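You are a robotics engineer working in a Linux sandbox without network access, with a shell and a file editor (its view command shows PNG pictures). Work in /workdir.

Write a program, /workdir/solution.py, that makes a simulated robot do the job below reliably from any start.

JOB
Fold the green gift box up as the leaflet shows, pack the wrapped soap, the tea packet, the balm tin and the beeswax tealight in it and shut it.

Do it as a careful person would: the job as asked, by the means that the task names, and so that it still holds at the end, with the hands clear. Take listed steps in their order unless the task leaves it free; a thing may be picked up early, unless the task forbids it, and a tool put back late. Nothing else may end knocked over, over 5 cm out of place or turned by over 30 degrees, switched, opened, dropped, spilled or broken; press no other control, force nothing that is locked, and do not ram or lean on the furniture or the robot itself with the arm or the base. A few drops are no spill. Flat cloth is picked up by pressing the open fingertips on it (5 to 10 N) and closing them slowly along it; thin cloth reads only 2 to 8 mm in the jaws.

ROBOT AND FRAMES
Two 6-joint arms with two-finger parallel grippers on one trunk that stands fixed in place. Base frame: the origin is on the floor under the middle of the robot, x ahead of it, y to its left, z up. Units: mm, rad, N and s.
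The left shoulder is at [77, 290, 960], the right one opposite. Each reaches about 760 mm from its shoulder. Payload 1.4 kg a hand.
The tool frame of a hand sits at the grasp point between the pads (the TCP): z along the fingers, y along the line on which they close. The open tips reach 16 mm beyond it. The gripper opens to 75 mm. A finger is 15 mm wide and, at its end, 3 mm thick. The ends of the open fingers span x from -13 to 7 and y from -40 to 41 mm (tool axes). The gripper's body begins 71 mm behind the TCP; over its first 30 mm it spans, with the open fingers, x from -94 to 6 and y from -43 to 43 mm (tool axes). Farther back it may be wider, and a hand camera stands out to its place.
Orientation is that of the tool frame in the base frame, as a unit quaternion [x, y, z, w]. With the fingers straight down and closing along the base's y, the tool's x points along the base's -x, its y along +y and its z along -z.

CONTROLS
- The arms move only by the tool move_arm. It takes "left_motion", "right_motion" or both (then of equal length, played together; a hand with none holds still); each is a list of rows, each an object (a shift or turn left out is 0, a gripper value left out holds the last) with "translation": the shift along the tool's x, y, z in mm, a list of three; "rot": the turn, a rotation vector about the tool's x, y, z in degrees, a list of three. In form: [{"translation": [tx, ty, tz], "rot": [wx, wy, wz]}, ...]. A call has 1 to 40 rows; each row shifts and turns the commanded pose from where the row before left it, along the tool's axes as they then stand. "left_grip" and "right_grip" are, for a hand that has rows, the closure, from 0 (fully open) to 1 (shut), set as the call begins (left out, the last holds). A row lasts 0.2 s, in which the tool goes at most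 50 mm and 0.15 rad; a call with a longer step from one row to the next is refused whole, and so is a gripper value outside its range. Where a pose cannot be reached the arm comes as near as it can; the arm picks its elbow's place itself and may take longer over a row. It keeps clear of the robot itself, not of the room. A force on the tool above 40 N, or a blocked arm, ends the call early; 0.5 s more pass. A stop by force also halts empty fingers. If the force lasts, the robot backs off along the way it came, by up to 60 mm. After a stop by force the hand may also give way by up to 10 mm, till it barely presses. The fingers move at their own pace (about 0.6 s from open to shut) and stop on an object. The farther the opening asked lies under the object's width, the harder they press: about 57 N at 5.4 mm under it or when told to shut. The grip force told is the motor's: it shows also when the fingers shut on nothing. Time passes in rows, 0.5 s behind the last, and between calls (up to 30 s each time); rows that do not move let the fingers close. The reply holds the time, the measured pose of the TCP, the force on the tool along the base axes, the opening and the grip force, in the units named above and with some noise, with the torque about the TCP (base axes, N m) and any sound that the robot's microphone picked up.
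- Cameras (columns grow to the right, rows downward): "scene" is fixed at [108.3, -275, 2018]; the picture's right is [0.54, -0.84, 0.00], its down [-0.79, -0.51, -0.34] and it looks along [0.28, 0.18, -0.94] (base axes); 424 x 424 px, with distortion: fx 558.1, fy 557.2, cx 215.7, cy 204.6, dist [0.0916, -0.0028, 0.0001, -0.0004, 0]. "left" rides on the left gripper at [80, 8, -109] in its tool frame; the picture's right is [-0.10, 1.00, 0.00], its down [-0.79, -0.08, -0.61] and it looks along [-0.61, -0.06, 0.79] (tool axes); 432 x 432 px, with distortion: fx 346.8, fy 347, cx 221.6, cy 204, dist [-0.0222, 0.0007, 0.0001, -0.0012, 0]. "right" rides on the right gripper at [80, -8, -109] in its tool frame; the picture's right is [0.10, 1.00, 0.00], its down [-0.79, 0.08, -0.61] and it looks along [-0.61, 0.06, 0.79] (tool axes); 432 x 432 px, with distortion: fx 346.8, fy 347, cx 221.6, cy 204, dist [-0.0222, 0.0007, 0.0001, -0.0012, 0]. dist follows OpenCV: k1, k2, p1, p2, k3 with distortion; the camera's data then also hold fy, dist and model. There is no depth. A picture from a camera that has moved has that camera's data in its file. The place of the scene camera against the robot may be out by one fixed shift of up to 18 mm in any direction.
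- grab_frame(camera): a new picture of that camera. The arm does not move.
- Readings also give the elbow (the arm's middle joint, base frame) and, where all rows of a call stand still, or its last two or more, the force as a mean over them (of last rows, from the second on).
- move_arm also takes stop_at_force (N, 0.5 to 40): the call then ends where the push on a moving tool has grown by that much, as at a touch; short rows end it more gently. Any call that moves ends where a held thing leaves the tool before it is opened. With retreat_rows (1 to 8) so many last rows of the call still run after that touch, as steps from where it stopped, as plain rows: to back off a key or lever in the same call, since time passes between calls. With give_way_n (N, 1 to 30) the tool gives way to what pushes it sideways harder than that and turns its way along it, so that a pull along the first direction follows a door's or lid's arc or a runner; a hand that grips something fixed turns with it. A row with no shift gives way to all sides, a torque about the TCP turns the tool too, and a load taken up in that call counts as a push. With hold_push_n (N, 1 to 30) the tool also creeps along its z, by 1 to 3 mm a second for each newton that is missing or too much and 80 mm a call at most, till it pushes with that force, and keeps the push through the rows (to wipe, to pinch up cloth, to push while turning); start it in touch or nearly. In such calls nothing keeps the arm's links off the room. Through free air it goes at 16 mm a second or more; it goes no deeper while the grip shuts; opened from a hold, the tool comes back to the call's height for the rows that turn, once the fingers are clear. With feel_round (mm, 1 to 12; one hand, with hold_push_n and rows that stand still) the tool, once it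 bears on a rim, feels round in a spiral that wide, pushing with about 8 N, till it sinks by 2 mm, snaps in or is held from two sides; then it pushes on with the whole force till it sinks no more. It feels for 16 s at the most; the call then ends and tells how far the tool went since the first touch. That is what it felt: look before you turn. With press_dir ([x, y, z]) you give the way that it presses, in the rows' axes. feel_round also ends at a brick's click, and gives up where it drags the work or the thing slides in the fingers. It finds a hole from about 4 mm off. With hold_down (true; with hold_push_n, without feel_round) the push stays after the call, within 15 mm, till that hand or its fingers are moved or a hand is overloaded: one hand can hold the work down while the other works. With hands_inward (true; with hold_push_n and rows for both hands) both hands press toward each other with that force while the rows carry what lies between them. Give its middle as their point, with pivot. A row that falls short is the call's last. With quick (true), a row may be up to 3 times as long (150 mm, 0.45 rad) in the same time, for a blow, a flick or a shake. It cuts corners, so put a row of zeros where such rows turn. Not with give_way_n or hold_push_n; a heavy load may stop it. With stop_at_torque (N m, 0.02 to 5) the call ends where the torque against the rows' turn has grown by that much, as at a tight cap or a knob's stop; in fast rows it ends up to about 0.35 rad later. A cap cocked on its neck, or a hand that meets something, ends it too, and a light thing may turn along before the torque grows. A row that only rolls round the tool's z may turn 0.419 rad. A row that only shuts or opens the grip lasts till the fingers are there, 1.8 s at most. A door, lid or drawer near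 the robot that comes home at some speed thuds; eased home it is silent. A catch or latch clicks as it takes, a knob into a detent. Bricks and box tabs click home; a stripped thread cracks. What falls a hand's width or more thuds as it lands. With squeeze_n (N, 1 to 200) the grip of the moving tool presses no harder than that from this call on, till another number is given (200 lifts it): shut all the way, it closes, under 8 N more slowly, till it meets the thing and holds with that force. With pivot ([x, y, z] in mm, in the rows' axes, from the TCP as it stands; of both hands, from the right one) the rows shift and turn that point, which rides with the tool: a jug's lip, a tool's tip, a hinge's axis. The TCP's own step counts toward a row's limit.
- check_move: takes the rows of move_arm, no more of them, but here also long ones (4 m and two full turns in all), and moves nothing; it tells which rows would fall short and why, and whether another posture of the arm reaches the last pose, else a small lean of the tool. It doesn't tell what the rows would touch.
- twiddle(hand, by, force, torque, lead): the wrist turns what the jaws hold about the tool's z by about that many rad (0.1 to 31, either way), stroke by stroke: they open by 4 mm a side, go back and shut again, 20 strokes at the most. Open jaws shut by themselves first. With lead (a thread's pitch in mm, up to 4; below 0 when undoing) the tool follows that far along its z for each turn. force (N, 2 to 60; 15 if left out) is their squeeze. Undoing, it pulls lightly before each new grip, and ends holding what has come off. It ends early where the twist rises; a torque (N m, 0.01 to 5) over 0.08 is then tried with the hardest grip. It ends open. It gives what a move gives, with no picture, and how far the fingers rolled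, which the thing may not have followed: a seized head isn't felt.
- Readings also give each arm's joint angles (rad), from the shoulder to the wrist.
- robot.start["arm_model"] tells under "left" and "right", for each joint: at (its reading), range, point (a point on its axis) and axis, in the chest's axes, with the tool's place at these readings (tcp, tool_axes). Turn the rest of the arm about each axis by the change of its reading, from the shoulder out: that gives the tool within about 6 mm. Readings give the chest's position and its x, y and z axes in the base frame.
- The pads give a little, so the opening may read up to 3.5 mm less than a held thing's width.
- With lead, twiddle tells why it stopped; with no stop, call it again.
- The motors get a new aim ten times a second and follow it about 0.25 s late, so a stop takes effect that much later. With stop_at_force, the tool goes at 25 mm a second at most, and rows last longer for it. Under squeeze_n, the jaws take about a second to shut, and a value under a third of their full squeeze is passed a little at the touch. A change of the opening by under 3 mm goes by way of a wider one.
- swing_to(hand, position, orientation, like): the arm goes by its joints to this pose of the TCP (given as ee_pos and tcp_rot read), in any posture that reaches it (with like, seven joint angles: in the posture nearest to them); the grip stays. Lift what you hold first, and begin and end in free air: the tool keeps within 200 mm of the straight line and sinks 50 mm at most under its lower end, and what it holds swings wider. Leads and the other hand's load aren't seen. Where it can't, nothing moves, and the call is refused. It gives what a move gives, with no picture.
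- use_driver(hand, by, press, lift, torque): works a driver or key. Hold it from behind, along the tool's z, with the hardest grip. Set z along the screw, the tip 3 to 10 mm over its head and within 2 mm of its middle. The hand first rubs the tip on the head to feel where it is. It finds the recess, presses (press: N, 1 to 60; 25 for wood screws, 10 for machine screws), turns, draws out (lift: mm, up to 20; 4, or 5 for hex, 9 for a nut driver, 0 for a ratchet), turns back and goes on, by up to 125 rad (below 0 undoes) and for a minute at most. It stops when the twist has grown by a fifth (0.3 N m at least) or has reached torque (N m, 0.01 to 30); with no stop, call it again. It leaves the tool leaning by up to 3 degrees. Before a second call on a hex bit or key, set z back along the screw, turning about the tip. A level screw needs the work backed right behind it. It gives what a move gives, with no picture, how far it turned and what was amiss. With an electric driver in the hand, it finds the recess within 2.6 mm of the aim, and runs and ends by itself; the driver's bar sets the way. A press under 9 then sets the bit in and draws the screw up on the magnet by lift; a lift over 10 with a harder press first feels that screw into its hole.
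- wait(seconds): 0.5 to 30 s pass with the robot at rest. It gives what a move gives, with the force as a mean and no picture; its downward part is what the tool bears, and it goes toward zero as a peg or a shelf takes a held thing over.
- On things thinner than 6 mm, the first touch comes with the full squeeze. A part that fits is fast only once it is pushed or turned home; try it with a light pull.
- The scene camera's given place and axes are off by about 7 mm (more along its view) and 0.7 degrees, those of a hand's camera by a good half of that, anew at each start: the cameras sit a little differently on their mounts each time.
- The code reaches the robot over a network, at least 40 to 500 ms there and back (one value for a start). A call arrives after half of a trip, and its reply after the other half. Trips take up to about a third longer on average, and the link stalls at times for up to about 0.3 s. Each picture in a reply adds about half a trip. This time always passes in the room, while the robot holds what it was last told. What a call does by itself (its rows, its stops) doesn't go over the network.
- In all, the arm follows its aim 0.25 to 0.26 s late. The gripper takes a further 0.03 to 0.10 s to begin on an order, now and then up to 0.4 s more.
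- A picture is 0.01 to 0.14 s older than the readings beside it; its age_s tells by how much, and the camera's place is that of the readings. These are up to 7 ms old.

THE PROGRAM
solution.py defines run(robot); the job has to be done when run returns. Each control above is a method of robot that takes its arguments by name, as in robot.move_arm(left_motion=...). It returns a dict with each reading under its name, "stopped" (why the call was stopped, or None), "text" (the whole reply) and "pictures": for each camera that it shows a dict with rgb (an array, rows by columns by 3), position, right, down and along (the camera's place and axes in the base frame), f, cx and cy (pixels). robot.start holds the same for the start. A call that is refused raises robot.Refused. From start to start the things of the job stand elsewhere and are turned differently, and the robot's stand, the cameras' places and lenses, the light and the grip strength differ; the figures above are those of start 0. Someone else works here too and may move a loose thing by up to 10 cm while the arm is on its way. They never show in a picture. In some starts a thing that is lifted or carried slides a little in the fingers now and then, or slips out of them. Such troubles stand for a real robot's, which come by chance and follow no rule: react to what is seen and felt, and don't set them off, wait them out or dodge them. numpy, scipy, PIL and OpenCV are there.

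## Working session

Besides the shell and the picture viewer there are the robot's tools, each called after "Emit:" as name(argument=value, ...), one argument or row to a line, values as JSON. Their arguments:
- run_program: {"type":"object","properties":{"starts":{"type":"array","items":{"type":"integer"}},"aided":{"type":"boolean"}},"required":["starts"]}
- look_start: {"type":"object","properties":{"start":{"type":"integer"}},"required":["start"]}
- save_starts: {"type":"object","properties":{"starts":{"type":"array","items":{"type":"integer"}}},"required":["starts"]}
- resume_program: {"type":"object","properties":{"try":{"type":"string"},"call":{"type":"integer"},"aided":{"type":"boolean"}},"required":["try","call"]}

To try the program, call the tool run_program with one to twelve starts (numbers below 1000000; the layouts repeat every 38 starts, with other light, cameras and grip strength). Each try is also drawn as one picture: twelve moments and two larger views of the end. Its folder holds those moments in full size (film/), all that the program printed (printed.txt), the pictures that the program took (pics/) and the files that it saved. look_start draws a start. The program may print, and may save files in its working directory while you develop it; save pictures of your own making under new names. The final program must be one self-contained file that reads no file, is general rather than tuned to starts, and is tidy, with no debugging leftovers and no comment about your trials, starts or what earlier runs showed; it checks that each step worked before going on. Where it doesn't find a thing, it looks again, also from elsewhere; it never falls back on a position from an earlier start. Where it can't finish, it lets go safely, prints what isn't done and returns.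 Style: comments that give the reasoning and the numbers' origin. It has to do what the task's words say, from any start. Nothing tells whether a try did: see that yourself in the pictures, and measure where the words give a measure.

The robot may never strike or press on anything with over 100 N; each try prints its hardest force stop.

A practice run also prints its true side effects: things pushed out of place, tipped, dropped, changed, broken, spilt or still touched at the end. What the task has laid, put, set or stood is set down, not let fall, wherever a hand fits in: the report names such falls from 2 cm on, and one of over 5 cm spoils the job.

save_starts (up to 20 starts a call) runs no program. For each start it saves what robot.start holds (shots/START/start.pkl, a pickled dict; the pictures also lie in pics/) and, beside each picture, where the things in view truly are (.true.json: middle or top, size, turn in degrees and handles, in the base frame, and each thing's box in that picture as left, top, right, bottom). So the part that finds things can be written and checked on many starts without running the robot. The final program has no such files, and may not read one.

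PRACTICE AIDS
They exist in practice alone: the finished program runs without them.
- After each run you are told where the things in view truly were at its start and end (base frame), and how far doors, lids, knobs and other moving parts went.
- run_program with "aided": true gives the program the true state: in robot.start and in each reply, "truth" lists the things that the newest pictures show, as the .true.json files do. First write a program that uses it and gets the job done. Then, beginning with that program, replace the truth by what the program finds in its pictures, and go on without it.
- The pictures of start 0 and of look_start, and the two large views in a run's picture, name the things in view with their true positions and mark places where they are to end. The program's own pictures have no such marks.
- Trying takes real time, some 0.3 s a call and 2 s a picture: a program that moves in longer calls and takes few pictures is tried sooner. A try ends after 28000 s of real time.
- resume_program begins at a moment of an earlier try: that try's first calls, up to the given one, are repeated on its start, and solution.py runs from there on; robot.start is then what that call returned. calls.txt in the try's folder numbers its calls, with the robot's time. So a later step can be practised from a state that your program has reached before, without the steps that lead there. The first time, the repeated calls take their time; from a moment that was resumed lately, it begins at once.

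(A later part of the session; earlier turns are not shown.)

```bash
cd /workdir; cat src/d_see.py src/z_debug.py src/z_a.py
```

```text
# ---------------------------------------------------------------- seeing the box

def camera_pose(picture):
    axes = np.column_stack([picture['right'], picture['down'], picture['along']])
    return np.array(picture['position'], float), Rotation.from_matrix(axes).as_matrix()


def sample(image, pixels, border=cv2.BORDER_REPLICATE):
    return cv2.remap(image, pixels.astype(np.float32), None, cv2.INTER_LINEAR, borderMode=border)


def twist(point, axis):
    """A turn about an axis through a point, as the speed of the origin and the spin."""
    return np.r_[cross(point, axis), axis]


def slides_and_turns(point, axes):
    return [np.r_[axis, ZERO] for axis in axes.T] + [twist(point, axis) for axis in axes.T]


class Camera:
    """A hand camera: its lens, and its seat on the hand."""

    def __init__(self, arm, picture):
        self.arm = arm
        self.focus = np.array([picture['f'], picture.get('fy', picture['f'])])
        self.centre = np.array([picture['cx'], picture['cy']])
        self.size = np.array(picture['rgb'].shape[1::-1])
        position, axes = camera_pose(picture)
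        self.given = arm.read_axes.T @ (position - arm.read_p), arm.read_axes.T @ axes

    def seat(self, slack=0):
        """The camera's true place and axes in the tool frame."""
        errors = self.arm.errors[12:] + slack
        return self.given[0] + errors[:3], turn(errors[3:]) @ self.given[1]

    def pixels(self, local):
        return local[..., :2] / np.maximum(local[..., 2:], 1) * self.focus + self.centre

    def within(self, pixels):
        return ((pixels > 2) & (pixels < self.size - 3)).all(-1)

    def hand_mask(self, opening):
        """Pixels that the camera's own hand may cover."""
        place, axes = self.seat()
        mask = np.zeros(self.size[::-1], np.uint8)
        solids = [list(product((-80, 8), (-55, 55), (-58, -75)))]
        # A finger's corners as x, thickness and z; it is straight on the camera's side.
        for k, part in product((1, -1), ([(6, 3, 16), (-4, 3, 16), (6, 7, -14), (-30, 7, -14)],
                                         [(6, 7, -14), (-30, 7, -14), (8, 26, -60), (-70, 26, -60)])):
            solids.append([(x, k * (opening / 2 + y), z) for x, thick, z in part for y in (0, thick)])
        for solid in solids:
            cv2.fillConvexPoly(mask, cv2.convexHull(self.pixels((solid - place) @ axes).astype(np.int32)), 1)
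        rim = 13 if self.arm.errors.any() else 41  # wide until the camera's seat is known
        return cv2.dilate(mask, cv2.getStructuringElement(cv2.MORPH_ELLIPSE, (rim, rim)))


class View:
    """A picture, freed of distortion, with the arm's state when it was taken."""

    def __init__(self, camera, picture, in_the_way):
        self.camera, self.arm, self.in_the_way = camera, camera.arm, in_the_way
        self.opening, self.play = self.arm.opening, self.arm.lean_on_play()
        lens = np.vstack([np.c_[np.diag(camera.focus), camera.centre], EZ])
        rgb = cv2.undistort(np.ascontiguousarray(picture['rgb']), lens, np.array(picture.get('dist', [0.0] * 5)))
        self.rgb = rgb.astype(np.float32)
        position, axes = camera_pose(picture)
        tool = axes @ camera.given[1].T
        self.q = inverse(self.arm.hand, position - tool @ camera.given[0], tool)[0]
        self.slack = np.zeros(6)  # what the calibration leaves unexplained in this one picture
        # Green over red is about +0.3 on the card, 0 on the robot and -0.2 on wood, in sun or shade.
        red, green = self.rgb[..., 0], self.rgb[..., 1]
        self.excess = green - red
        self.greenness = cv2.GaussianBlur(self.excess / (green + red + 20), (0, 0), 0.6)
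        self.place()
        self.mask()

    def place(self):
        """Set the camera's pose from the calibration as it now stands."""
        self.tool_p, self.tool, self.joints, self.joint_axes = self.arm.true(self.q, self.play)
        place, axes = self.camera.seat(self.slack)
        self.p, self.axes = self.tool_p + self.tool @ place, self.tool @ axes

    def mask(self, gifts=()):
        """Mark what the robot hides, and where it or a gift may stand in front of the card."""
        self.hidden = self.camera.hand_mask(self.opening)
        for ball in self.in_the_way:
            depth = (ball[:3] - self.p) @ self.axes[:, 2]
            if depth > ball[3] + 20:
                size = (ball[3] * 1.3 + 12) * self.camera.focus[0] / depth
                cv2.circle(self.hidden, self.project(ball[:3]).astype(int).tolist(), int(size), 1, -1)
        covered = self.hidden.copy()
        for gift in gifts:
            corners = gift.corners(5)
            if ((corners - self.p) @ self.axes[:, 2]).min() > 20:
                cv2.fillConvexPoly(covered, cv2.convexHull(self.project(corners).astype(np.int32)), 1)
        self.covered = covered.astype(np.float32)
        self.unknown = self.covered * (self.greenness < 0.14)

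    def project(self, points):
        return self.camera.pixels((points - self.p) @ self.axes)

    def rays(self, pixels):
        flat = (pixels - self.camera.centre) / self.camera.focus
        return np.concatenate([flat, np.ones_like(flat[..., :1])], -1) @ self.axes.T

    def feet(self, points, height=0.0):
        """Where the lines of sight through points meet a level plane."""
        rays = points - self.p
        return self.p + rays * (TABLE + height - self.p[2]) / np.minimum(rays[..., 2:], -1e-3)

    def shows(self, pixels):
        return (sample(self.hidden, pixels) == 0) & self.camera.within(pixels)

    def gains(self, points, normals):
        """How far points move along directions in the picture (px) with a twist."""
        local = (points - self.p) @ self.axes
        gain = normals * self.camera.focus / local[:, 2:]
        gain = np.c_[gain, -(gain * local[:, :2]).sum(1) / local[:, 2]] @ self.axes.T
        return np.c_[gain, np.cross(points, gain)]

    def seen(self, pixels):
        """+1 where the picture is green, -1 where it is not, 0 where it cannot tell."""
        vote = np.clip((self.greenness - 0.12) / 0.08, -1, 1) * (1 - self.unknown)
        return sample(vote, pixels, cv2.BORDER_CONSTANT)

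    def error_twists(self):
        """How the camera moves with each of the arm's 18 errors."""
        return np.array([twist(p, a) for p, a in zip(self.joints, self.joint_axes)]
                        + slides_and_turns(self.joints[0], np.eye(3)) + slides_and_turns(self.p, self.tool))

    def edges(self, box, reach, names=NAMES):
        """Look for the box's green edges within reach (px) of where the model has them.

        Gives, for each edge point that should show: its panel, how far off it
        was found (nan if not at all), and the change of that with a twist.
        """
        points, ways, panel = box.rims(names)
        pixels = self.project(points)
        keep = self.camera.within(pixels) & ((points - self.p) @ self.axes[:, 2] > 60)
        points, ways, panel, pixels = points[keep], ways[keep], panel[keep], pixels[keep]
        normal = unit((self.project(points + ways) - pixels)[:, ::-1] * [1, -1] + 1e-9)
        # An edge shows where the model is green on one side only, by this panel's doing.
        sides = np.vstack([pixels + 0.3 * normal, pixels - 0.3 * normal])
        _, index, green = (a.reshape(2, -1) for a in box.cast(self.p, self.rays(sides)))
        keep = (green[0] != green[1]) & (index == panel).any(0)
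        normal = np.where(green[0, :, None], -normal, normal)
        points, panel, pixels, normal = points[keep], panel[keep], pixels[keep], normal[keep]
        if not len(points):
            return panel, np.zeros(0), np.zeros((0, 6))
        steps = np.arange(-reach - 1.5, reach + 1.6, 0.5)
        line = pixels[:, None] + normal[:, None] * steps[:, None]
        greenness, excess = sample(self.greenness, line), sample(self.excess, line)
        clear = (sample(self.unknown, line) < 0.1) & self.camera.within(line)
        steps = steps[3:-3]
        fall = (greenness[:, :-6] - greenness[:, 6:]) * (greenness[:, :-6] > 0.1) * (greenness[:, 6:] < 0.13)
        fall *= clear[:, :-6] & clear[:, 6:]
        best = (fall * np.exp(-0.5 * (steps / reach) ** 2)).argmax(1)
        found = fall[np.arange(len(best)), best] > 0.1
        # The ratio's edge leans toward the darker side; the plain difference's does not.
        slope = (excess[:, 2:-4] - excess[:, 4:-2]) * (np.abs(steps - steps[best, None]) < 2.1)
        slope = np.maximum(slope - 0.5 * slope.max(1, keepdims=True), 0) + 1e-9
        miss = np.where(found, (slope * steps).sum(1) / slope.sum(1), np.nan)
        keep = found | clear[:, len(steps) // 2 + 6]
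        return panel[keep], miss[keep], self.gains(points, normal)[keep]


def fingertips(views):
    """Where the open fingertips are in the pictures of one camera, as pairs of tool point and pixel.

    In the mean of pictures from several sides only the hand stays sharp and dark.
    """
    view, cell, found = views[0], 0.25, []
    mean = np.mean([other.rgb[..., 1] for other in views], 0)
    for k in (1, -1):
        z, y = np.mgrid[0:28:cell, 28:52:cell]
        plane = np.stack([np.full(z.shape, 5.8), k * y, z], -1)  # the fingers' straight side
        patch = sample(mean, view.project(view.tool_p + plane @ view.tool.T))
        finger, ground = np.percentile(patch[:24], 15), np.median(patch[-24:])
        labels = ndimage.label(patch < 0.4 * finger + 0.6 * ground)[0]
        dark = labels == np.bincount(labels[0], minlength=2)[1:].argmax() + 1
        end = np.nonzero(dark.any(1))[0].max(initial=0)
        if ground > finger + 30 and 30 < end < 100:
            # 3 mm from its end, a finger's outside is 41 mm from the middle.
            outer = np.nonzero(dark[end - 12])[0].max()
            pixel = view.project(view.tool_p + view.tool @ plane[end, outer])
            found.append((view, np.array([5.8, k * 41, 16]), pixel))
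    return found


# Spread of an arm's errors from start to start (see Arm.errors), and of one picture's slack.
ERROR_SPREAD = np.array([0.01, 0.015, 0.015, 0.06, 0.04, 0.06, 12, 12, 8] + [0.015] * 3 + [4] * 3 + [0.007] * 3)
SLACK_SPREAD = np.array([0.3] * 3 + [0.0012] * 3)
CARRIES = np.array([[name in family(crease) for crease in CREASES] for name in NAMES])


def box_state(box):
    return np.r_[box.p[:2], box.yaw, [box.angles[name] for name in CREASES]]


def box_from(state):
    return Box(state[:2], state[2], dict(zip(CREASES, state[3:])))


def fit_boxes(groups, reaches, calibrate=False, tips=(), names=NAMES):
    """Fit boxes to the edges in their views, by reweighted least squares.

    Each group is a box, the spread of its state (as in box_state), and the views
    that show it. With calibrate, the arms' errors are fitted along. Gives each
    box with the spread left and the share of its edges that lie where they should.
    """
    arms = {view.arm.hand: view.arm for _, _, views in groups for view in views}
    size = len(CREASES) + 3
    first = np.concatenate([box_state(box) for box, _, _ in groups] + [np.zeros(18)] * 2)
    spread = np.concatenate([spread for _, spread, _ in groups] + [ERROR_SPREAD] * 2)
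    state = first.copy()
    columns = {hand: size * len(groups) + 18 * k + np.arange(18) for k, hand in enumerate(HANDS)}
    if calibrate:
        for hand, arm in arms.items():
            state[columns[hand]] = arm.errors
    for reach in reaches:
        normal, pull = np.diag(spread ** -2.0), (first - state) / spread ** 2
        slacks, shares = [], []
        for g, (_, _, views) in enumerate(groups):
            own = size * g + np.arange(size)
            box = box_from(state[own])
            twists = np.array([np.r_[EX, ZERO], np.r_[EY, ZERO], twist(box.p, EZ * DEG)]
                              + [twist(point, axis * DEG) for point, _, axis in map(box.crease, CREASES)])
            misses = []
            for view in views:
                view.place()
                panel, miss, gain = view.edges(box, reach, names)
                misses.append(miss)
                found = np.isfinite(miss)
                panel, miss, gain = panel[found], miss[found], gain[found]
                by_error = -gain @ view.error_twists().T
                slopes = np.c_[gain @ twists.T * np.c_[np.ones((len(miss), 3)), CARRIES[panel]], by_error * calibrate]
                # Neighbouring points share their errors, so each counts as a quarter.
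                scale = max(0.7, reach / 4)
                weight = (1 / (1 + (miss / scale) ** 2) / scale ** 2 / 4)[:, None]
                # The picture's slack is solved for and taken out of the joint problem.
                by_slack = by_error[:, 12:]
                loose = np.linalg.inv(by_slack.T @ (by_slack * weight) + np.diag(SLACK_SPREAD ** -2.0))
                coupling = slopes.T @ (by_slack * weight)
                slack_pull = (by_slack * weight).T @ miss - view.slack / SLACK_SPREAD ** 2
                used = np.r_[own, columns[view.arm.hand]]
                normal[np.ix_(used, used)] += slopes.T @ (slopes * weight) - coupling @ loose @ coupling.T
                pull[used] += (slopes * weight).T @ miss - coupling @ loose @ slack_pull
                slacks.append((view, used, loose, coupling, slack_pull))
            misses = np.concatenate(misses)
            shares.append((np.abs(misses) < 1.5).sum() / (len(misses) + 10))
        for view, point, pixel in tips:
            point = view.tool_p + view.tool @ point
            slopes = -view.gains(np.array([point, point]), np.eye(2)) @ view.error_twists()[12:].T
            used = columns[view.arm.hand][12:]
            normal[np.ix_(used, used)] += slopes.T @ slopes  # found to about a pixel
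            pull[used] += slopes.T @ (pixel - view.project(point))
        covariance = np.linalg.inv(normal)
        step = covariance @ pull
        state += step
        if calibrate:
            for hand, arm in arms.items():
                arm.errors = state[columns[hand]]
        for view, used, loose, coupling, slack_pull in slacks:
            view.slack = view.slack + loose @ (slack_pull - coupling.T @ step[used])
            view.place()
    left = np.sqrt(np.diag(covariance))
    fit_boxes.left = left  #DBG
    return [(box_from(state[size * g:size * (g + 1)]), left[size * g:size * (g + 1)], share)
            for g, share in enumerate(shares)]


def table_grid(low, high, cell, height=0.0):
    x, y = np.meshgrid(np.arange(low[0], high[0], cell), np.arange(low[1], high[1], cell), indexing='ij')
    return np.stack([x, y, np.full(x.shape, TABLE + height)], -1)


def paint(image, cells, value):
    """Fill the hull of points that are given as row and column."""
    hull = cv2.convexHull(np.round(np.clip(cells[:, 1::-1], -2000, 2000) * 16).astype(np.int32))
    cv2.fillConvexPoly(image, hull, value, shift=4)


def search_box(views, box, radius, yaws, play):
    """The place within radius of the box, and the heading among yaws, that covers the green best.

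    Pictures and the box's shadow from each camera are laid on the table and slid
    over each other. Each picture may be out by play (mm).
    """
    cell, half = 5.0, 330.0
    grid = table_grid(box.p - radius - half, box.p + radius + half + 1, cell, CARD)
    pictures = [view.seen(view.project(grid)) for view in views]
    spread = np.ones((2 * int(play / cell) + 1,) * 2, np.uint8)
    best = (-np.inf, box)
    for yaw in yaws:
        turned, total = Box(box.p, yaw, box.angles), 0
        for view, picture in zip(views, pictures):
            shadow = np.zeros((int(2 * half / cell) + 1,) * 2, np.float32)
            for name, plate in PLATES.items():
                paint(shadow, (view.feet(turned.on(name, plate.corners + EZ * CARD), CARD) - box.p + half) / cell, 1)
            score = cv2.matchTemplate(picture, shadow, cv2.TM_CCORR)
            total = total + cv2.dilate(score, spread) + 0.2 * score
        at = np.unravel_index(total.argmax(), total.shape)
        if total[at] > best[0]:
            best = total[at], Box(box.p[:2] - radius + np.array(at) * cell, yaw, box.angles)
    return best[1], best[0] * cell ** 2


def scan_crease(views, box, name):
    """Try a crease at all angles, and keep the one at which its panel's edges show best."""
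    # The wall's top is too narrow to show, so it is judged by the inner wall, and folds first.
    shown = 'inner' if name == 'top' else name
    length = np.ptp(PLATES[shown].corners @ [*PANELS[shown][2], 0])
    best = (-np.inf, box)
    for angle in np.arange(-50 if 'ear' in name else -5, 190 if name == 'top' else 130, 200 / length):
        trial = box.bent({'top': min(angle, 90), 'inner': max(angle - 90, 0)} if name == 'top' else {name: angle})
        miss = np.concatenate([view.edges(trial, 3, [shown])[1] for view in views])
        score = np.nansum(1.6 - (miss / 3.5) ** 2) - 0.6 * len(miss) - 0.05 * abs(angle - box.bend(name))
        best = max(best, (score, trial), key=lambda entry: entry[0])
    return best[1]


def measure_box(views, guess, unsure):
    """Fit the box to views, from a guess in which the creases `unsure` (parents first) may be far off."""
    known = LOCKED if is_locked(guess) else {}
    unsure = [name for name in unsure if name not in known]
    loose = [kin for name in unsure for kin in family(name)]
    spread = np.r_[8, 8, 3, 3 - 2.5 * np.isin(CREASES, list(known))]
    for view in views:
        view.slack = np.zeros(6)
    placed = fit_boxes([(guess, spread, views)], (18, 12, 7, 4), names=[n for n in NAMES if n not in loose])[0][0]
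    spread[3:] += 7 * np.isin(CREASES, loose)
    fits = []
    # A panel that carries others shows little of itself, so it is also tried just as expected.
    for skipped in [None] + [name for name in unsure if name in ('front', 'back')]:
        box = placed
        for name in unsure:
            box = box if name == skipped else scan_crease(views, box, name)
        fits.append(fit_boxes([(box, spread, views)], (6, 4, 3, 3))[0])
    box, spread, share = max(fits, key=lambda fit: fit[2])
    return box.bent(known), spread, share


# ---- debugging only
CHEAT = False
plain_print = print


def print(*a):
    plain_print(*a)
    if not str(a[0])[0].isdigit():
        LOG['lines'].append(' '.join(str(x) for x in (LOG['n'], 'say') + a))


TRUE = {'left side': 'side-', 'right side': 'side+', 'left front ear': 'front ear-', 'right front ear': 'front ear+', 'left back ear': 'back ear-', 'right back ear': 'back ear+',
        'front wall': 'front', 'wall top': 'top', 'inner wall': 'inner', 'back wall': 'back', 'lid': 'lid', 'lid flap': 'flap', 'left lid wing': 'wing-', 'right lid wing': 'wing+',
        'green gift box': 'box', 'wrapped soap': 'soap', 'beeswax tealight': 'tealight'}
LOG = dict(n=0, move=0, snaps=[], states={}, fits=[], truth={}, t0=time.process_time(), lines=[], moves=[])


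def dbg(*a):
    line = ' '.join(str(x) for x in (LOG['n'],) + a).replace('np.float64', '')
    LOG['tail'] = line
    LOG['lines'].append(line)
    if line.split(' ')[1] in ('end', 'note'):
        print(line)


def truth_angles(names=None):
    T = LOG['truth']
    return ' '.join('%s %.0f' % (n, T[n]['now']) for n in (names or CREASES) if n in T and (names or abs(T[n]['now']) > 2))


def dbg_at(rig, text, *names):
    dbg('  ' + text, '|', truth_angles(names))


def dbg_gift(rig, name, text, p):
    t = LOG['truth'].get(name)
    dbg('  %s %s' % (name, text), p, '|', t and (t['centre'], t['yaw'], t['tilt']))


def dbg_found(name, gift, count):
    t = LOG['truth'].get(name)
    dbg('  gift', name, count, find_gift.score, gift and gift.p, gift and round(gift.yaw), '|', t and (t['centre'], t['yaw']))
    if not gift and t and count == 1 and CHEAT:
        return Gift(name, [*t['centre'][:2], TABLE + CARD * (t['centre'][2] > 740.5)], t['yaw'])
    return gift


def dbg_traced(gift, seen):
    t = LOG['truth'].get(gift.name)
    dbg('  traced', gift.name, '%.2f' % trace_gift.score, gift.p, round(gift.yaw), seen and seen.p - gift.p, seen and round(seen.yaw), '|', t and (t['centre'], t['yaw']))


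def dbg_box(rig, box, spread, share):
    T = LOG['truth']
    LOG['fits'].append(dict(n=LOG['n'], guess=box_state(rig.box), expected=dict(rig.expected), fit=box_state(box), share=share, truth=dict(T)))
    err = ''
    if 'box' in T:
        err = 'off %s %.0f ' % ((box.p - T['box']['centre'])[:2].round(), wrap(box.yaw - T['box']['yaw']))
        err += ' '.join('%s=%.0f' % (n, T[n]['now']) for n in CREASES if n in T and abs(T[n]['now'] - box.angles[n]) > 3)
    shown = [n for n in CREASES if n in rig.expected or abs(box.angles[n] - rig.box.angles[n]) > 4]
    dbg('box %.2f' % share, box.p[:2].round(), '%.0f' % box.yaw, ' '.join('%s %.0f' % (n, box.angles[n]) for n in shown), '|', err)


def dbg_state(rig):
    return dict(n=LOG['move'], errors={h: a.errors.copy() for h, a in rig.arms.items()}, cams={h: {k: v for k, v in vars(c).items() if k != 'arm'} for h, c in rig.cameras.items()},
                room=(rig.room.near, rig.room.right, rig.room.heights.astype(np.int16)), box=rig.box and box_state(rig.box), gifts={n: (g.p, g.yaw) for n, g in rig.gifts.items()}, tried=dict(rig.tried))


def dbg_save(rig):
    LOG['states'][LOG['move']] = dbg_state(rig)
    dbg('  state', LOG['move'], 'cpu %.0f' % (time.process_time() - LOG['t0']))
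    dbg_dump()


def dbg_dump():
    pickle.dump(LOG, open('log.pkl', 'wb'))
    open('lines.txt', 'w').write('\n'.join(LOG['lines']) + '\n')


def dbg_restore(robot, S):
    rig = Rig.__new__(Rig)
    rig.robot, rig.reply, rig.arms, rig.cameras = robot, robot.start, {h: Arm(h, robot.start) for h in HANDS}, {}
    for h in HANDS:
        rig.arms[h].errors = S['errors'][h]
        rig.cameras[h] = Camera.__new__(Camera)
        vars(rig.cameras[h]).update(S['cams'][h], arm=rig.arms[h])
    rig.room = Room()
    rig.room.near, rig.room.right = S['room'][:2]
    rig.room.set_heights(S['room'][2].astype(float))
    rig.box, rig.gifts, rig.tried, rig.expected = box_from(S['box']), {n: Gift(n, *g) for n, g in S['gifts'].items()}, Counter(S['tried']), {}
    rig.clicks = 0
    return rig


class Spy:
    def __init__(self, robot):
        self.robot, self.start, self.Refused = robot, robot.start, robot.Refused

    def __getattr__(self, name):
        def call(**k):
            r = getattr(self.robot, name)(**k)
            LOG['n'] += 1
            if name != 'grab_frame':
                LOG['move'] = LOG['n']
                LOG['moves'].append((LOG['n'], {k: v for k, v in r.items() if k not in ('pictures', 'truth', 'text')}))
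            LOG['truth'].update({TRUE.get(n, n): t for t in r.get('truth', []) for n in [t['name'].replace('green gift box ', '')]})
            for x in r['text'].split('\n'):
                if 'heard' in x or 'out of reach' in x:
                    dbg('  ' + x[:150])
            if r.get('stopped'):
                dbg('stopped', r['stopped'][:120])
            return r
        return call


plain_snap, plain_run = Rig.snap, run


def spy_snap(rig, hand):
    view = plain_snap(rig, hand)
    LOG['snaps'].append(dict(n=LOG['n'], hand=hand, opening=view.opening, play=view.play, in_the_way=view.in_the_way, truth=dict(LOG['truth'])))
    return view


Rig.snap = spy_snap


def run(robot):
    robot = Spy(robot)
    try:
        if RESUME:
            import base64, zlib
            S = pickle.loads(zlib.decompress(base64.b64decode(RESUME)))
            LOG['n'] = LOG['move'] = S['n']
            rig = dbg_restore(robot, S)
            rig.recover_commands(HANDS)
            try:
                do_job(rig)
                print('done')
            except GiveUp as e:
                print('Not done', e)
                rig.let_go()
            rig.travel(HOME)
        else:
            plain_run(robot)
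    except StopHere:
        pass
    finally:
        dbg('end', truth_angles(), 'cpu %.0f' % (time.process_time() - LOG['t0']))
        dbg_dump()


class StopHere(Exception):
    pass


plain_advance = advance


def advance(rig):
    LOG['steps'] = LOG.get('steps', 0) + 1
    LOG['same'] = LOG.get('same', 0) + 1 if LOG.get('tried') == dict(rig.tried) else 0
    LOG['tried'] = dict(rig.tried)
    if LOG['steps'] > MAX_STEPS or LOG['same'] > 1 or rig.reply.get('t', 0) > 2500 and not RESUME:
        dbg_save(rig)
        raise StopHere
    return plain_advance(rig)

RESUME, MAX_STEPS = None, 99
```

```bash
cd /workdir; cat /tmp/sides.py; python3 /tmp/sides.py 2>&1 | tail -70; cat /tmp/sub.py; cat /tmp/dry.py
```

```text
import glob,pickle,re,numpy as np,sys
for d in sorted(glob.glob('/workdir/runs/063*'))+sorted(glob.glob('/workdir/runs/062*'))+sorted(glob.glob('/workdir/runs/059*')):
    try: L=pickle.load(open(d+'/log.pkl','rb'))
    except Exception as e: continue
    M=dict(L.get('moves',[]));hand=None
    for i,l in enumerate(L['lines']):
        m=re.match(r"\d+ plan Overfold (side.) \S+ \('(\w+)', (\(.*?\))",l)
        if m: hand=m[2];way=m[3]
        m=re.match(r'(\d+) +push (1[45]\d) (\[.*?\]) \| (side.) (\d+)',l)
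        if m:
            n=int(m[1]);r=M.get(n)
            rest=next((f['truth'][m[4]]['now'] for f in L['fits'] if f['n']>n),None)
            f=np.array(r[hand+'_force']) if r else 0
            print(d[14:],m[4],hand[0],way,m[2],m[3],'got',m[5],'rest',rest,'F',f)
063_start0 side+ r (0, -1, 30, -10) 154 [9.4 3.6 3.3] got 137 rest 79.6 F [ 3.6 -1.8  5.8]
063_start0 side- l (-35, -1, 30, -20) 154 [-1.8 -3.1  4.7] got 145 rest 81.9 F [-6.5  3.4 12.3]
063_start10 side+ r (0, -1, 30, -3) 154 [11.6  4.7  2.5] got 137 rest 78.2 F [ 4.8 -1.1  5.3]
063_start10 side- r (35, -1, -15, -3) 154 [-3.8  0.4  3.7] got 145 rest 79.3 F [-2.1 -3.4 14.7]
063_start11 side+ l (35, -1, 30, -20) 154 [2.7 0.6 6.2] got 144 rest 77.6 F [-7.5  5.7 12.3]
063_start11 side- r (0, -1, 15, -10) 154 [-3.8  0.   4.9] got 144 rest 79.9 F [ 6.  -1.9 12.8]
063_start12 side+ r (0, -1, 30, -3) 154 [11.2  2.3  2.2] got 137 rest 79.8 F [ 2.8 -1.5  6.3]
063_start12 side- l (35, 1, 30, -20) 154 [-9.6 -0.3  6.5] got 141 rest 76.6 F [-8.2  9.8 12.1]
063_start13 side+ r (-35, -1, 0, 6) 158 [10.3  6.8  3.1] got 138 rest 79.8 F [0.7 0.8 8.1]
063_start13 side- l (35, 1, 15, -20) 154 [-4.2 -2.4  4.4] got 144 rest 78.0 F [-9.6  6.4 14.8]
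063_start14 side+ r (0, -1, 30, -10) 154 [5.8 1.8 7.6] got 141 rest 76.2 F [ 2.7 -3.9 12.5]
063_start14 side- l (35, 1, 30, -3) 154 [-7.5 -4.5  0.4] got 143 rest 80.6 F [-2.3  4.4 11.1]
063_start15 side+ r (-35, 1, 0, 6) 154 [9.2 3.  2. ] got 135 rest 78.0 F [4.6 0.8 5.3]
063_start15 side+ r (-35, -1, 30, -3) 158 [9.7 2.5 4.4] got 136 rest 80.3 F [-2.3 -2.6  6. ]
063_start15 side- l (-35, -1, 30, -20) 154 [-1.3 -2.9  4.1] got 146 rest 81.2 F [-4.6  1.9 13. ]
063_start2 side+ r (-35, 1, 15, 6) 154 [ 7.5 -0.1  4.1] got 138 rest 78.7 F [ 1.7 -2.2  8.4]
063_start2 side- l (35, -1, 30, -20) 154 [-5.9 -5.2  7.9] got 143 rest 77.3 F [-11.1   6.   14.4]
063_start4 side+ r (0, -1, 15, -3) 154 [3.1 0.1 6.3] got 142 rest 79.0 F [ 1.3 -2.1 13.3]
063_start4 side- r (35, -1, -15, -3) 154 [-3.3  0.4  7.1] got 142 rest 74.6 F [-6.8 -4.6 12.4]
063_start4 side- r (35, -1, 0, -20) 158 [-6.4  0.7  5.1] got 146 rest 79.8 F [-10.2  -5.7  18.1]
063_start6 side+ r (-35, -1, 30, -3) 154 [9.8 2.1 2.3] got 136 rest 79.5 F [ 3.9 -2.4  4.8]
063_start6 side- l (-35, -1, 30, -20) 154 [-4.3 -2.2  1.5] got 145 rest 82.9 F [-11.3  11.9  10.7]
063_start7 side+ r (-35, -1, 30, -3) 154 [-8.3 -4.3 -2. ] got 15 rest 15.4 F [-2.8 -0.1 -2.2]
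063_start7 side+ r (0, -1, 30, -3) 158 [12.3  1.7  2.9] got 137 rest 80.1 F [ 5.9 -3.3  6.9]
063_start7 side- l (-35, -1, 30, -20) 154 [-6.2 -2.1  4. ] got 148 rest 82.7 F [-4.2  5.1 13.9]
063_start9 side+ r (-35, -1, 30, 6) 154 [ 8.6 -1.6  4.3] got 137 rest 78.7 F [ 4.8 -2.5  7.2]
063_start9 side- l (35, -1, 30, -10) 154 [-12.6  -4.9  -1.4] got 143 rest 81.1 F [-6.9  1.1 15.4]
062_start1 side+ r (-35, -1, 30, -3) 154 [10.3  2.8  1.5] got 138 rest 80.2 F [ 5.6 -4.2  6. ]
062_start1 side+ r (-35, -1, 15, -10) 158 [ 2.4 -0.7  6.6] got 146 rest 84.3 F [ 3.6 -5.5 14.6]
062_start1 side- l (35, -1, 30, -20) 154 [-1.3  0.7  5. ] got 147 rest 81.1 F [-5.   6.7 12.8]
062_start3 side+ r (-35, -1, 15, 6) 154 [ 8.5 -1.   3.4] got 140 rest 81.1 F [7.2 0.7 9.2]
062_start3 side+ r (-35, -1, 30, -3) 158 [11.9 -0.1  6. ] got 138 rest 81.2 F [9.5 5.  4. ]
062_start3 side- r (35, -1, 0, -3) 158 [-7.1 -0.5  7.5] got 145 rest 83.0 F [-6.9 -4.5 18.3]
062_start5 side+ r (0, -1, 15, -10) 158 [3.9 0.8 7.2] got 147 rest 84.8 F [ 2.1 -0.7 16.5]
062_start5 side- l (35, -1, 30, -20) 154 [-4.  -3.6  4.9] got 147 rest 80.2 F [-12.1   8.2  13.7]
062_start5 side- l (-35, -1, 30, -20) 158 [-1.6  2.1 -2.7] got 80 rest 71.9 F [-0.1  0.2 -3.5]
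062_start8 side+ l (0, 1, -15, -10) 154 [3.7 0.2 1.4] got 145 rest 84.9 F [ 6.2  4.1 11.8]
062_start8 side- r (0, -1, -15, -10) 154 [-6.5  1.5  5.8] got 142 rest 74.5 F [-8.3 -4.  14.3]
062_start8 side- l (35, -1, 30, -20) 158 [ 0.6  0.8 -0.7] got 74 rest 70.7 F [-0.9  0.6 -3.3]
059_start0 side+ r (-35, -1, 30, -10) 154 [9.9 3.7 0.8] got 138 rest 80.6 F [ 5.7 -0.5  2.8]
059_start0 side+ r (-35, -1, 15, -10) 158 [3.8 3.4 2.4] got 148 rest 86.6 F [ 5.  -0.5 15.5]
059_start0 side- l (0, -1, 30, -20) 154 [-5.1 -2.8 -0. ] got 148 rest 86.4 F [-13.1   9.6  13.3]
059_start1 side+ r (-35, -1, 30, -10) 158 [-0.2  0.9 -0.2] got 157 rest 87.4 F [ 1.8 -4.9 14.6]
059_start1 side- l (35, 1, 15, -20) 154 [ 4.4 -2.2  5.2] got 152 rest 87.7 F [ 0.5 -1.1  9.8]
059_start11 side+ l (-35, 1, 0, -10) 154 [ 4.6  0.8 -1.2] got 148 rest 84.1 F [-7.6  6.2 13.8]
059_start11 side+ l (-35, 1, 0, -20) 158 [-0.2 -0.7  0.1] got 154 rest 88.3 F [-2.3  3.8 14.9]
059_start11 side- r (35, 1, 15, -10) 154 [-4.9 -0.5  1.6] got 143 rest 82.0 F [ 1.5 -3.2 12. ]
059_start11 side- r (35, 1, 15, -20) 158 [-1.9 -1.   1.8] got 151 rest 87.1 F [ 1.1 -3.5 14.4]
059_start16 side+ r (0, -1, 30, -10) 158 [ 1.7 -1.7 -2.8] got 160 rest 88.8 F [ 2.3 -6.7 15. ]
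059_start16 side- l (-35, -1, 30, -20) 154 [-0.8 -3.4 -3.5] got 159 rest 88.3 F [-5.8  1.7 12.1]
059_start3 side+ r (0, 1, 15, -10) 154 [6.3 1.  3. ] got 146 rest 86.0 F [ 2.4 -4.7 11.6]
059_start3 side- r (0, -1, -15, -3) 154 [-0.8  2.7  0. ] got 154 rest 89.9 F [-7.  -1.1  8.9]
059_start30 side+ r (35, -1, 0, -3) 154 [ 2.3 -0.7  2.6] got 147 rest 85.0 F [ 4.9 -2.8 13.7]
059_start30 side- l (-35, -1, 30, -20) 154 [-0.1  0.9 -3.1] got 159 rest 89.2 F [-6.5  5.7  8. ]
059_start30 side+ r (-35, 1, 15, -3) 158 [ 4.5 -0.2  4.4] got 147 rest 86.2 F [ 5.5 -1.4 14. ]
059_start4 side+ l (-35, 1, -30, -20) 158 [ 2.5  1.5 -1.3] got 159 rest 89.3 F [ 3.4  9.9 15.1]
059_start4 side- l (35, -1, 30, -3) 154 [-6.6 -5.6  1.1] got 142 rest 81.9 F [-8.3 -0.9  8.9]
059_start4 side- l (0, -1, 30, -20) 158 [ 5.2  5.1 -0.6] got 161 rest 93.6 F [-4.8 13.8 16.2]
059_start5 side+ l (0, 1, -30, 6) 154 [7.8 0.1 2.3] got 138 rest 80.9 F [6.  3.4 6.9]
059_start5 side+ r (-35, 1, 15, -3) 158 [8.2 2.4 4. ] got 141 rest 82.6 F [5.  1.1 9.3]
059_start5 side- r (0, -1, -15, -3) 154 [ 0.1  1.3 -1. ] got 154 rest 88.0 F [-4.5 -4.6  8.6]
059_start7 side+ r (-35, -1, 30, -10) 154 [8.9 1.8 1.7] got 137 rest 80.1 F [ 5.1 -1.7  4.5]
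059_start7 side+ r (-35, -1, 15, -10) 158 [ 1.7 -0.5  2.7] got 152 rest 88.7 F [ 2.4 -4.7 15.8]
059_start7 side- l (35, 1, 15, -20) 154 [ 0.6 -2.5  2.8] got 153 rest 88.6 F [-8.   7.6 12.3]
def sub(f,old,new,n=1):
    p='/workdir/src/'+f;s=open(p).read();assert s.count(old)>=1,(f,old);open(p,'w').write(s.replace(old,new) if n==0 else s.replace(old,new,n))
def between(f,a,b,new):
    p='/workdir/src/'+f;s=open(p).read();i=s.index(a);j=s.index(b,i) if b else len(s);open(p,'w').write(s[:i]+new+s[j:])
# dry run with a perfect robot and perfect sight.  usage: dry.py run[:call] | start N (get_bearings only)
import os;os.environ['OMP_NUM_THREADS']='1'
import sys,glob,pickle,time,json
os.chdir('/tmp')
exec(compile(open('/workdir/solution.py').read(),'solution.py','exec'))
arg=sys.argv[1]
d=pickle.load(open('/workdir/shots/19/start.pkl','rb'));d.update(truth=[],stopped=None,text='');RIG=[];PICS=d['pictures'];HELD={}
class Fake:
    start=d
    class Refused(Exception): pass
    def move_arm(s,**k):
        rig=RIG[0]
        for h in HANDS:
            if h+'_grip' in k:
                fr=sys._getframe(1);w=0
                while fr:
                    n=fr.f_code.co_qualname
                    if k.get('squeeze_n',200)<50 or k[h+'_grip']==1 and 'squeeze_n' in k: w=max(w,fr.f_locals['width']-1 if n=='carry_gift' else {'FoldEar.perform':2,'Tow.perform':8,'Lever.perform':30}.get(n,0))
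                    fr=fr.f_back
                d[h+'_opening']=max(75*(1-k[h+'_grip']),w)
            if h+'_motion' in k:
                p,R=forward(h,rig.arms[h].aim)[:2];d[h+'_ee_pos']=p.tolist();d[h+'_tcp_rot']=Rotation.from_matrix(R).as_quat().tolist()
                assert 0<len(k[h+'_motion'])<=40
                for r in k[h+'_motion']: assert np.linalg.norm(r['translation'])<=50 and np.linalg.norm(r['rot'])*DEG<=0.15
        LOG['rows']=LOG.get('rows',0)+max(len(k.get(h+'_motion',[])) for h in HANDS)
        return d
    def grab_frame(s,camera):
        a=RIG[0].arms[camera];c=RIG[0].cameras[camera];ax=a.read_axes@c.given[1];LOG['pics']=LOG.get('pics',0)+1
        return dict(text='',pictures={camera:dict(PICS[camera],position=a.read_p+a.read_axes@c.given[0],right=ax[:,0],down=ax[:,1],along=ax[:,2])})
    def swing_to(s,**k): return d
i0=Rig.__init__;r0=dbg_restore
def init(s,r): i0(s,r);RIG.append(s)
Rig.__init__=init
def dbg_restore(robot,S): RIG.append(r0(robot,S));return RIG[0]
def dbg_dump(): open('/tmp/lines.txt','w').write('\n'.join(LOG['lines']))
if arg!='start':
    import base64,zlib
    run_,_,call=arg.partition(':');St=pickle.load(open(glob.glob(f'/workdir/runs/{run_}*/log.pkl')[0],'rb'))['states'];S=St[int(call) if call else min(St)]
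    RESUME=base64.b64encode(zlib.compress(pickle.dumps(S)));MAX_STEPS=int(sys.argv[2]) if len(sys.argv)>2 else 99
    def measure_box(views,guess,unsure): return guess,np.zeros(20),0.9
    def confirm_box(rig,hand): rig.snap(hand)
    def dbg_box(*a): pass
    def note_gift(rig,name,views,middle=None,reach=0): return rig.gifts[name]
    def confirm_gift(rig,hand,gift): trace_gift(rig.snap(hand),gift,rig.box);return gift
    def settle_together(*a): pass
    e0=Overfold.raise_edge
    Overfold.raise_edge=lambda *a:e0(*a) or True
    s0=RollIn.squeeze
    RollIn.squeeze=lambda *a:s0(*a) or True
    MOST_TRIES=3;rest_angle=lambda a:0.62*(a-13)
else:
    def search_box(*a): return Box([396,-121],9),80000
    f0=fit_boxes
    def fit_boxes(g,reaches,*a,**k): f0(g,reaches[:1],*a,**k);[setattr(x,'errors',np.zeros(18)) for x in RIG[0].arms.values()];return [(g[0][0],None,.9)]
    def seek_gift(*a): pass
run(Fake());print('rows',LOG.get('rows'),'pics',LOG.get('pics'))
```

```bash
cd /workdir; for s in 6 7 12; do echo == $s; grep -n "plan Shut" -A60 runs/063_start$s/lines.txt | grep -v "upper\|state" | cut -c1-220 | head -24; done; cat /tmp/rl.py; cat /tmp/steps.py
```

```text
== 6
371:867 plan Shut lid -40 (None, None, None)
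372-867 best place [ 387. -150.] -15 12 value 11 of 270 174
373-867 shift ((15.0), 'right', (0, 1, 0), None) to [ 387. -150.  730.] -14.999999999999998
374-869   confirm 0.84 [-0.3 -1.2  0. ] 0.2 80
375-880 box 0.80 [ 390. -148.] -15  | off [-9.  3.] -0 
376:880 plan Shut lid 12 ('left', (1, -15), (1, 0))
377-882   confirm 0.70 [ 0.5 -0.5  0. ] 0.2 83
388-906 box 0.91 [ 385. -163.] -16 back 87 lid 92 flap 77 | off [-11.   3.] 0 top=92 inner=87 flap=84
389-909 box 0.94 [ 386. -163.] -16 back 87 lid 92 flap 68 | off [-10.   3.] 0 top=92 inner=87 flap=84 wing-=92
391-909 pack tea packet -4
392-909 carry tea packet -4 right 0 [ 395.2 -244. ] -> [ 358.4 -126.9] -16
393-911   traced tea packet 0.38 [ 395.2 -244.   733. ] -13 None None | ([379.0, -126.0, 742.0], -16.0)
394-914   gift tea packet 2 [] None None | ([379.0, -126.0, 742.0], -16.0)
395-917   gift tea packet 2 ['0.16+-0.06'] None None | ([379.0, -126.0, 742.0], -16.0)
396-933   gift tea packet 10 ['0.34+0.00', '0.33+-0.00', '0.19+0.02'] None None | ([379.0, -126.0, 742.0], -16.0)
397-951   gift tea packet 10 ['0.34+-0.00', '0.38+-0.00', '0.39+0.05'] None None | ([379.0, -126.0, 742.0], -16.0)
398-951 say Trouble: the tea packet was not found
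399-954 box 0.95 [ 386. -162.] -16  | off [-10.   4.] 0 top=92 inner=87 flap=84 wing-=92
400-970   gift tea packet 10 ['0.34+-0.00', '0.32+-0.00', '0.21+0.03'] None None | ([379.0, -126.0, 742.0], -16.0)
401-988   gift tea packet 10 ['0.34+-0.00', '0.37+-0.00', '0.38+-0.00'] None None | ([379.0, -126.0, 742.0], -16.0)
402-988 say Trouble: the tea packet was not found
403-991 box 0.93 [ 386. -162.] -16  | off [-10.   4.] 0 top=92 inner=87 flap=84 wing-=92
404-1007   gift tea packet 10 ['0.34+-0.00', '0.32+-0.00', '0.21+0.02'] None None | ([379.0, -126.0, 742.0], -16.0)
405-1025   gift tea packet 10 ['0.34+0.00', '0.38+-0.00', '0.24+-0.00'] None None | ([379.0, -126.0, 742.0], -16.0)
== 7
308:754 plan Shut lid -40 (None, None, None)
309-754 best place [ 403. -150.] 0 12 value 11 of 217 131
310-754 shift ((15.0), 'right', (0, 1, 0), None) to [ 403. -150.  730.] 3.552713678800501e-15
311-756   confirm 0.84 [-2.4 -0.5  0. ] -0.1 83
312-767 box 0.78 [ 405. -149.] -1  | off [ 8. -0.] -0 
313:767 plan Shut lid 12 ('left', (1, -15), (1, 0))
314-769   confirm 0.73 [0.6 2.3 0. ] 0.2 76
325-795 box 0.89 [ 404. -166.] -1 back 87 lid 92 flap 72 | off [7. 0.] -0 lid=95 flap=84 back ear-=90 wing+=94
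326-798 box 0.87 [ 405. -165.] -1 back 87 lid 92 flap 65 | off [8. 1.] -0 lid=95 flap=84 back ear-=90 wing+=94 wing-=97
327-801 box 0.87 [ 406. -166.] -1 back 87 lid 92 flap 72 | off [9. 0.] 0 flap=84 back ear-=90 wing+=94
329-801 pack tea packet -4
330-801 carry tea packet -4 right 0 [ 378.2 -221.4] -> [ 370.4 -138.1] -1
331-803   traced tea packet 0.00 [ 378.2 -221.4  733. ] -1 None None | ([370.0, -139.0, 742.0], -1.0)
332-806   gift tea packet 2 [] None None | ([370.0, -139.0, 742.0], -1.0)
333-809   gift tea packet 2 ['0.16+-0.02'] None None | ([370.0, -139.0, 742.0], -1.0)
334-824   gift tea packet 10 ['0.37+-0.03', '0.32+-0.00', '0.33+0.00'] None None | ([370.0, -139.0, 742.0], -1.0)
335-840   gift tea packet 10 ['0.26+-0.01', '0.32+-0.00', '0.42+-0.00'] None None | ([370.0, -139.0, 742.0], -1.0)
336-840 say Trouble: the tea packet was not found
337-843 box 0.88 [ 405. -166.] -1  | off [ 8. -0.] -0 flap=84 back ear-=90 wing+=94
338-858   gift tea packet 10 ['0.38+-0.01', '0.33+-0.00', '0.32+0.00'] None None | ([370.0, -139.0, 742.0], -1.0)
339-874   gift tea packet 10 ['0.42+0.00', '0.26+-0.00', '0.32+0.00'] None None | ([370.0, -139.0, 742.0], -1.0)
340-874 say Trouble: the tea packet was not found
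341-877 box 0.88 [ 405. -167.] -1  | off [ 8. -1.] -0 flap=84 back ear-=90 wing+=94
342-892   gift tea packet 10 ['0.37+-0.03', '0.33+-0.00', '0.32+0.00'] None None | ([370.0, -139.0, 742.0], -1.0)
== 12
287:705 plan Shut lid -40 (None, None, None)
288-705 best place [ 371. -200.] 0 12 value 11 of 263 187
289-705 shift ((15.0), 'right', (0, 1, 0), None) to [ 371. -200.  730.] -1.7763568394002505e-15
290-707   confirm 0.60 [ 5.8 -2.1  0. ] 1.8 79
291-720 box 0.82 [ 375. -199.] 0  | off [14. -2.] 0 
292:720 plan Shut lid 11 ('left', (1, -15), (1, 0))
293-722   confirm 0.78 [-0.8  1.6  0. ] 0.4 68
304-748 box 0.85 [ 375. -215.] 0 back 87 lid 92 flap 72 | off [13. -3.] 0 lid=95 flap=84 back ear-=89
305-751 box 0.74 [ 374. -215.] 0 back 87 lid 92 flap 43 | off [12. -3.] 0 lid=95 flap=84 back ear-=89 wing-=92
306-754 box 0.68 [ 375. -215.] 0 back 87 lid 92 flap 43 | off [13. -3.] 0 lid=95 flap=84 back ear-=89 wing-=92
308-754 pack soap -21
309-754 carry soap -7 right 0 [ 364.1 -279.7] -> [ 486. -397.] 60
310-756   traced soap 0.45 [ 364.1 -279.7  733. ] -2 None None | ([317.0, -237.0, 742.0], 179.0)
311-759   gift soap 2 [] None None | ([320.0, -236.0, 742.0], -180.0)
312-762   gift soap 2 [] None None | ([320.0, -236.0, 742.0], -180.0)
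313-778   gift soap 10 [] None None | ([320.0, -236.0, 742.0], -180.0)
314-795   gift soap 10 [] None None | ([320.0, -236.0, 742.0], -180.0)
315-795 say Trouble: the soap was not found
316-798 box 0.72 [ 379. -212.] 1  | off [13. -2.] -1 flap=84 back ear-=89 wing-=92
317-814   gift soap 10 [] None None | ([320.0, -236.0, 742.0], -180.0)
318-831   gift soap 10 [] None None | ([320.0, -236.0, 742.0], -180.0)
319-831 say Trouble: the soap was not found
320-834 box 0.76 [ 379. -212.] 1  | off [13. -2.] -1 flap=84 back ear-=89 wing-=92
321-850   gift soap 10 [] None None | ([320.0, -236.0, 742.0], -180.0)
# load views of a run: load('060_start1') -> L, list of views (with .n, .truth, .S)
exec(open('/tmp/lib.py').read())
def load(run,lo=0,hi=99999):
    L=pickle.load(open(f'/workdir/runs/{run}/log.pkl','rb'));M=dict(L['moves']);V=[]
    S0=L['states'][min(L['states'])]
    F=sorted((f for f in glob.glob(f'/workdir/runs/{run}/pics/*.json') if '/000_' not in f),key=lambda f:int(f.split('/')[-1].split('_')[0]))
    assert len(F)==len(L['snaps']),(len(F),len(L['snaps']))
    for s,f in zip(L['snaps'],F):
        if not lo<=s['n']<=hi: continue
        h=s['hand'];S=L['states'][max([k for k in L['states'] if k<=s['n']] or [min(L['states'])])]
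        a=Arm(h,M[max(k for k in M if k<=s['n'])]);a.errors=S['errors'][h]
        c=Camera.__new__(Camera);vars(c).update(S['cams'][h],arm=a)
        f=[f]
        pic=json.load(open(f[0]));pic['rgb']=np.array(Image.open(f[0][:-4]+'png').convert('RGB'))
        v=View(c,pic,s['in_the_way']);v.play=s['play'];v.place();v.mask();v.n,v.truth,v.S,v.hand=s['n'],s['truth'],S,h;V.append(v)
    return L,V
# compact story of a run: usage steps.py RUN START [from [to]]
import sys,re,glob
d=glob.glob(f'/workdir/runs/{sys.argv[1]}_start{sys.argv[2]}')[0]
T={int(l.split()[0]):float(l.split()[1]) for l in open(d+'/calls.txt') if l[0].isdigit()}
a,b=(int(x) for x in (sys.argv[3:]+['0','9999'][len(sys.argv)-3:]))
out=[]
for l in open(d+'/lines.txt'):
    n,_,r=l.rstrip().partition(' ');n=int(n)
    if not a<=n<=b: continue
    if r.startswith('plan'): w=r.split("(")[0][5:].replace('Overfold','Ov').replace('FoldEar ','').replace('Lever','Lv').strip();out.append(f'\n{n}/{T.get(n,0):.0f}s {w}'+('L' if "('left" in r else 'R'))
    elif r.startswith('shift'): out.append('shift')
    elif r.startswith('best'): out.append('->'+re.sub(r'[\[\]. ]+',' ',r[10:].split('value')[0]).strip()[:22])
    elif r.startswith('carry'): out.append('carry '+r.split()[1])
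    elif r.startswith('pack'): out.append(f'\n{n} '+r)
    elif r.startswith('stopped'): out.append('STOP')
    elif 'out of reach' in r: out.append('cut')
    elif r.startswith('box'): m=re.match(r'box (\S+) \[(.*?)\] (\S+) (.*?)\|',r);out.append('['+m[1][1:]+' '+' '.join(x.rstrip('.') for x in m[2].split())+' '+m[3]+' '+m[4].replace('front ear','fe').replace('back ear','be').strip()+']')
print(' '.join(out))
```

```bash
cd /workdir; grep -H "missed\|^[0-9]* carry\|stopped" runs/063_start{6,7,12}/lines.txt | cut -c1-200; cat /tmp/mv2.py
```

```text
runs/063_start6/lines.txt:42 carry tea packet 16 left 0 [441. 129.] -> [387. 250.] 0
runs/063_start6/lines.txt:645 carry tea packet 16 left 0 [385. 250.] -> [387. 250.] 150
runs/063_start6/lines.txt:668 carry tea packet 7 right 0 [390. 253.] -> [ 394.2 -247. ] -13
runs/063_start6/lines.txt:690 carry soap 16 left 0 [517.5 251.5] -> [457. 215.] 60
runs/063_start6/lines.txt:710 carry soap 16 left 0 [457. 216.] -> [422. 215.] 30
runs/063_start6/lines.txt:728 carry soap 4 right 1 [421. 214.] -> [ 377.5 -297.5] -13
runs/063_start6/lines.txt:752 carry balm tin 14 left 0 [645.5 148.5] -> [562. 110.] 0
runs/063_start6/lines.txt:775 carry balm tin -2 right 0 [565. 108.] -> [ 456.2 -263.3] -13
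runs/063_start6/lines.txt:785   balm tin missed 0.0 [577.6 112.1 766.3] | ([576.0, 101.0, 739.0], 152.0, 0)
runs/063_start6/lines.txt:790 carry balm tin -6 right 0 [566.5 106. ] -> [ 456.2 -263.3] -13
runs/063_start6/lines.txt:794 stopped stopped in row 2 (right hand): the force on the tool passed its limit at 40 N (the readings are from after the stop); th
runs/063_start6/lines.txt:794 say Trouble: stopped in row 2 (right hand): the force on the tool passed its limit at 40 N (the readings are from after the stop)
runs/063_start6/lines.txt:800 carry balm tin -2 right 0 [565.5 104. ] -> [ 459.5 -270.4] -13
runs/063_start6/lines.txt:822 carry tealight 15 left 0 [611.5 292.5] -> [492. 180.] 0
runs/063_start6/lines.txt:844 carry tealight -0 right 0 [488. 178.] -> [ 448.5 -318.1] -13
runs/063_start6/lines.txt:909 carry tea packet -4 right 0 [ 395.2 -244. ] -> [ 358.4 -126.9] -16
runs/063_start7/lines.txt:42 carry tea packet 14 left 1 [572.   81.5] -> [403. 233.] 0
runs/063_start7/lines.txt:221 carry balm tin 15 left 0 [434.5 141.5] -> [613. 268.] 0
runs/063_start7/lines.txt:566 carry tea packet 16 left 0 [402. 233.] -> [403. 233.] 120
runs/063_start7/lines.txt:588 carry tea packet 3 right 0 [407. 231.] -> [ 375.2 -216.4] -1
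runs/063_start7/lines.txt:611 carry soap 14 left 1 [454.  351.5] -> [403. 233.] 120
runs/063_start7/lines.txt:632 carry soap 1 right 0 [406. 231.] -> [ 373.9 -269.4] -1
runs/063_start7/lines.txt:657 carry balm tin 15 left 0 [617. 267.] -> [508. 163.] 0
runs/063_start7/lines.txt:680 carry balm tin 7 right 0 [505. 161.] -> [ 449.  -225.2] -1
runs/063_start7/lines.txt:685 carry balm tin 6 right 0 [508. 164.] -> [ 449.  -225.2] -1
runs/063_start7/lines.txt:709 carry tealight 16 left 0 [529.  249.5] -> [438. 163.] 0
runs/063_start7/lines.txt:730 carry tealight 4 right 0 [438. 164.] -> [ 442.8 -274.1] -1
runs/063_start7/lines.txt:801 carry tea packet -4 right 0 [ 378.2 -221.4] -> [ 370.4 -138.1] -1
runs/063_start12/lines.txt:555 carry tea packet 8 left 0 [402.5 345.5] -> [311. 268.] 0
runs/063_start12/lines.txt:577 carry tea packet 12 right 0 [309. 268.] -> [ 378.6 -227. ] -2
runs/063_start12/lines.txt:603 carry soap -2 right 1 [320. 173.] -> [ 367.1 -279.7] -2
runs/063_start12/lines.txt:629 carry balm tin 15 left 0 [618.5 174. ] -> [521. 128.] 0
runs/063_start12/lines.txt:646 carry balm tin 7 right 0 [522. 124.] -> [ 447.6 -231.1] -2
runs/063_start12/lines.txt:671 carry tealight 1 right 0 [417.5 191.5] -> [ 436.1 -279.8] -2
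runs/063_start12/lines.txt:676 carry tealight 0 right 0 [419.  191.5] -> [ 436.1 -279.8] -2
runs/063_start12/lines.txt:754 carry soap -7 right 0 [ 364.1 -279.7] -> [ 486. -397.] 60
# usage: mv2.py RUN START hand from to : true-ish tip in box frame etc.
exec(open('/tmp/lib.py').read())
np.set_printoptions(precision=0)
L=pickle.load(open(f'/workdir/runs/{sys.argv[1]}_start{sys.argv[2]}/log.pkl','rb'));M=dict(L['moves']);h=sys.argv[3];a0,b0=int(sys.argv[4]),int(sys.argv[5])
S=L['states'][max(k for k in L['states'] if k<=a0)];box=box_from(S['box'])
for n in range(a0,b0+1):
    if n not in M: continue
    r=M[n];a=Arm(h,r);a.errors=S['errors'][h];P=a.pose();B=a.balls_now();low=B[47:,2]-B[47:,3]-TABLE
    print(n,'t%.0f'%r['t'],'tip',a.where(TIP),'local',box.local(a.where(TIP)),'z',100*P.axes[:,2]@box.axes,'x',100*P.axes[:,0]@box.axes,'F',a.force@box.axes,'op %.1f'%a.opening,'low %.0f'%low.min(),'STOP' if r['stopped'] else '')
```

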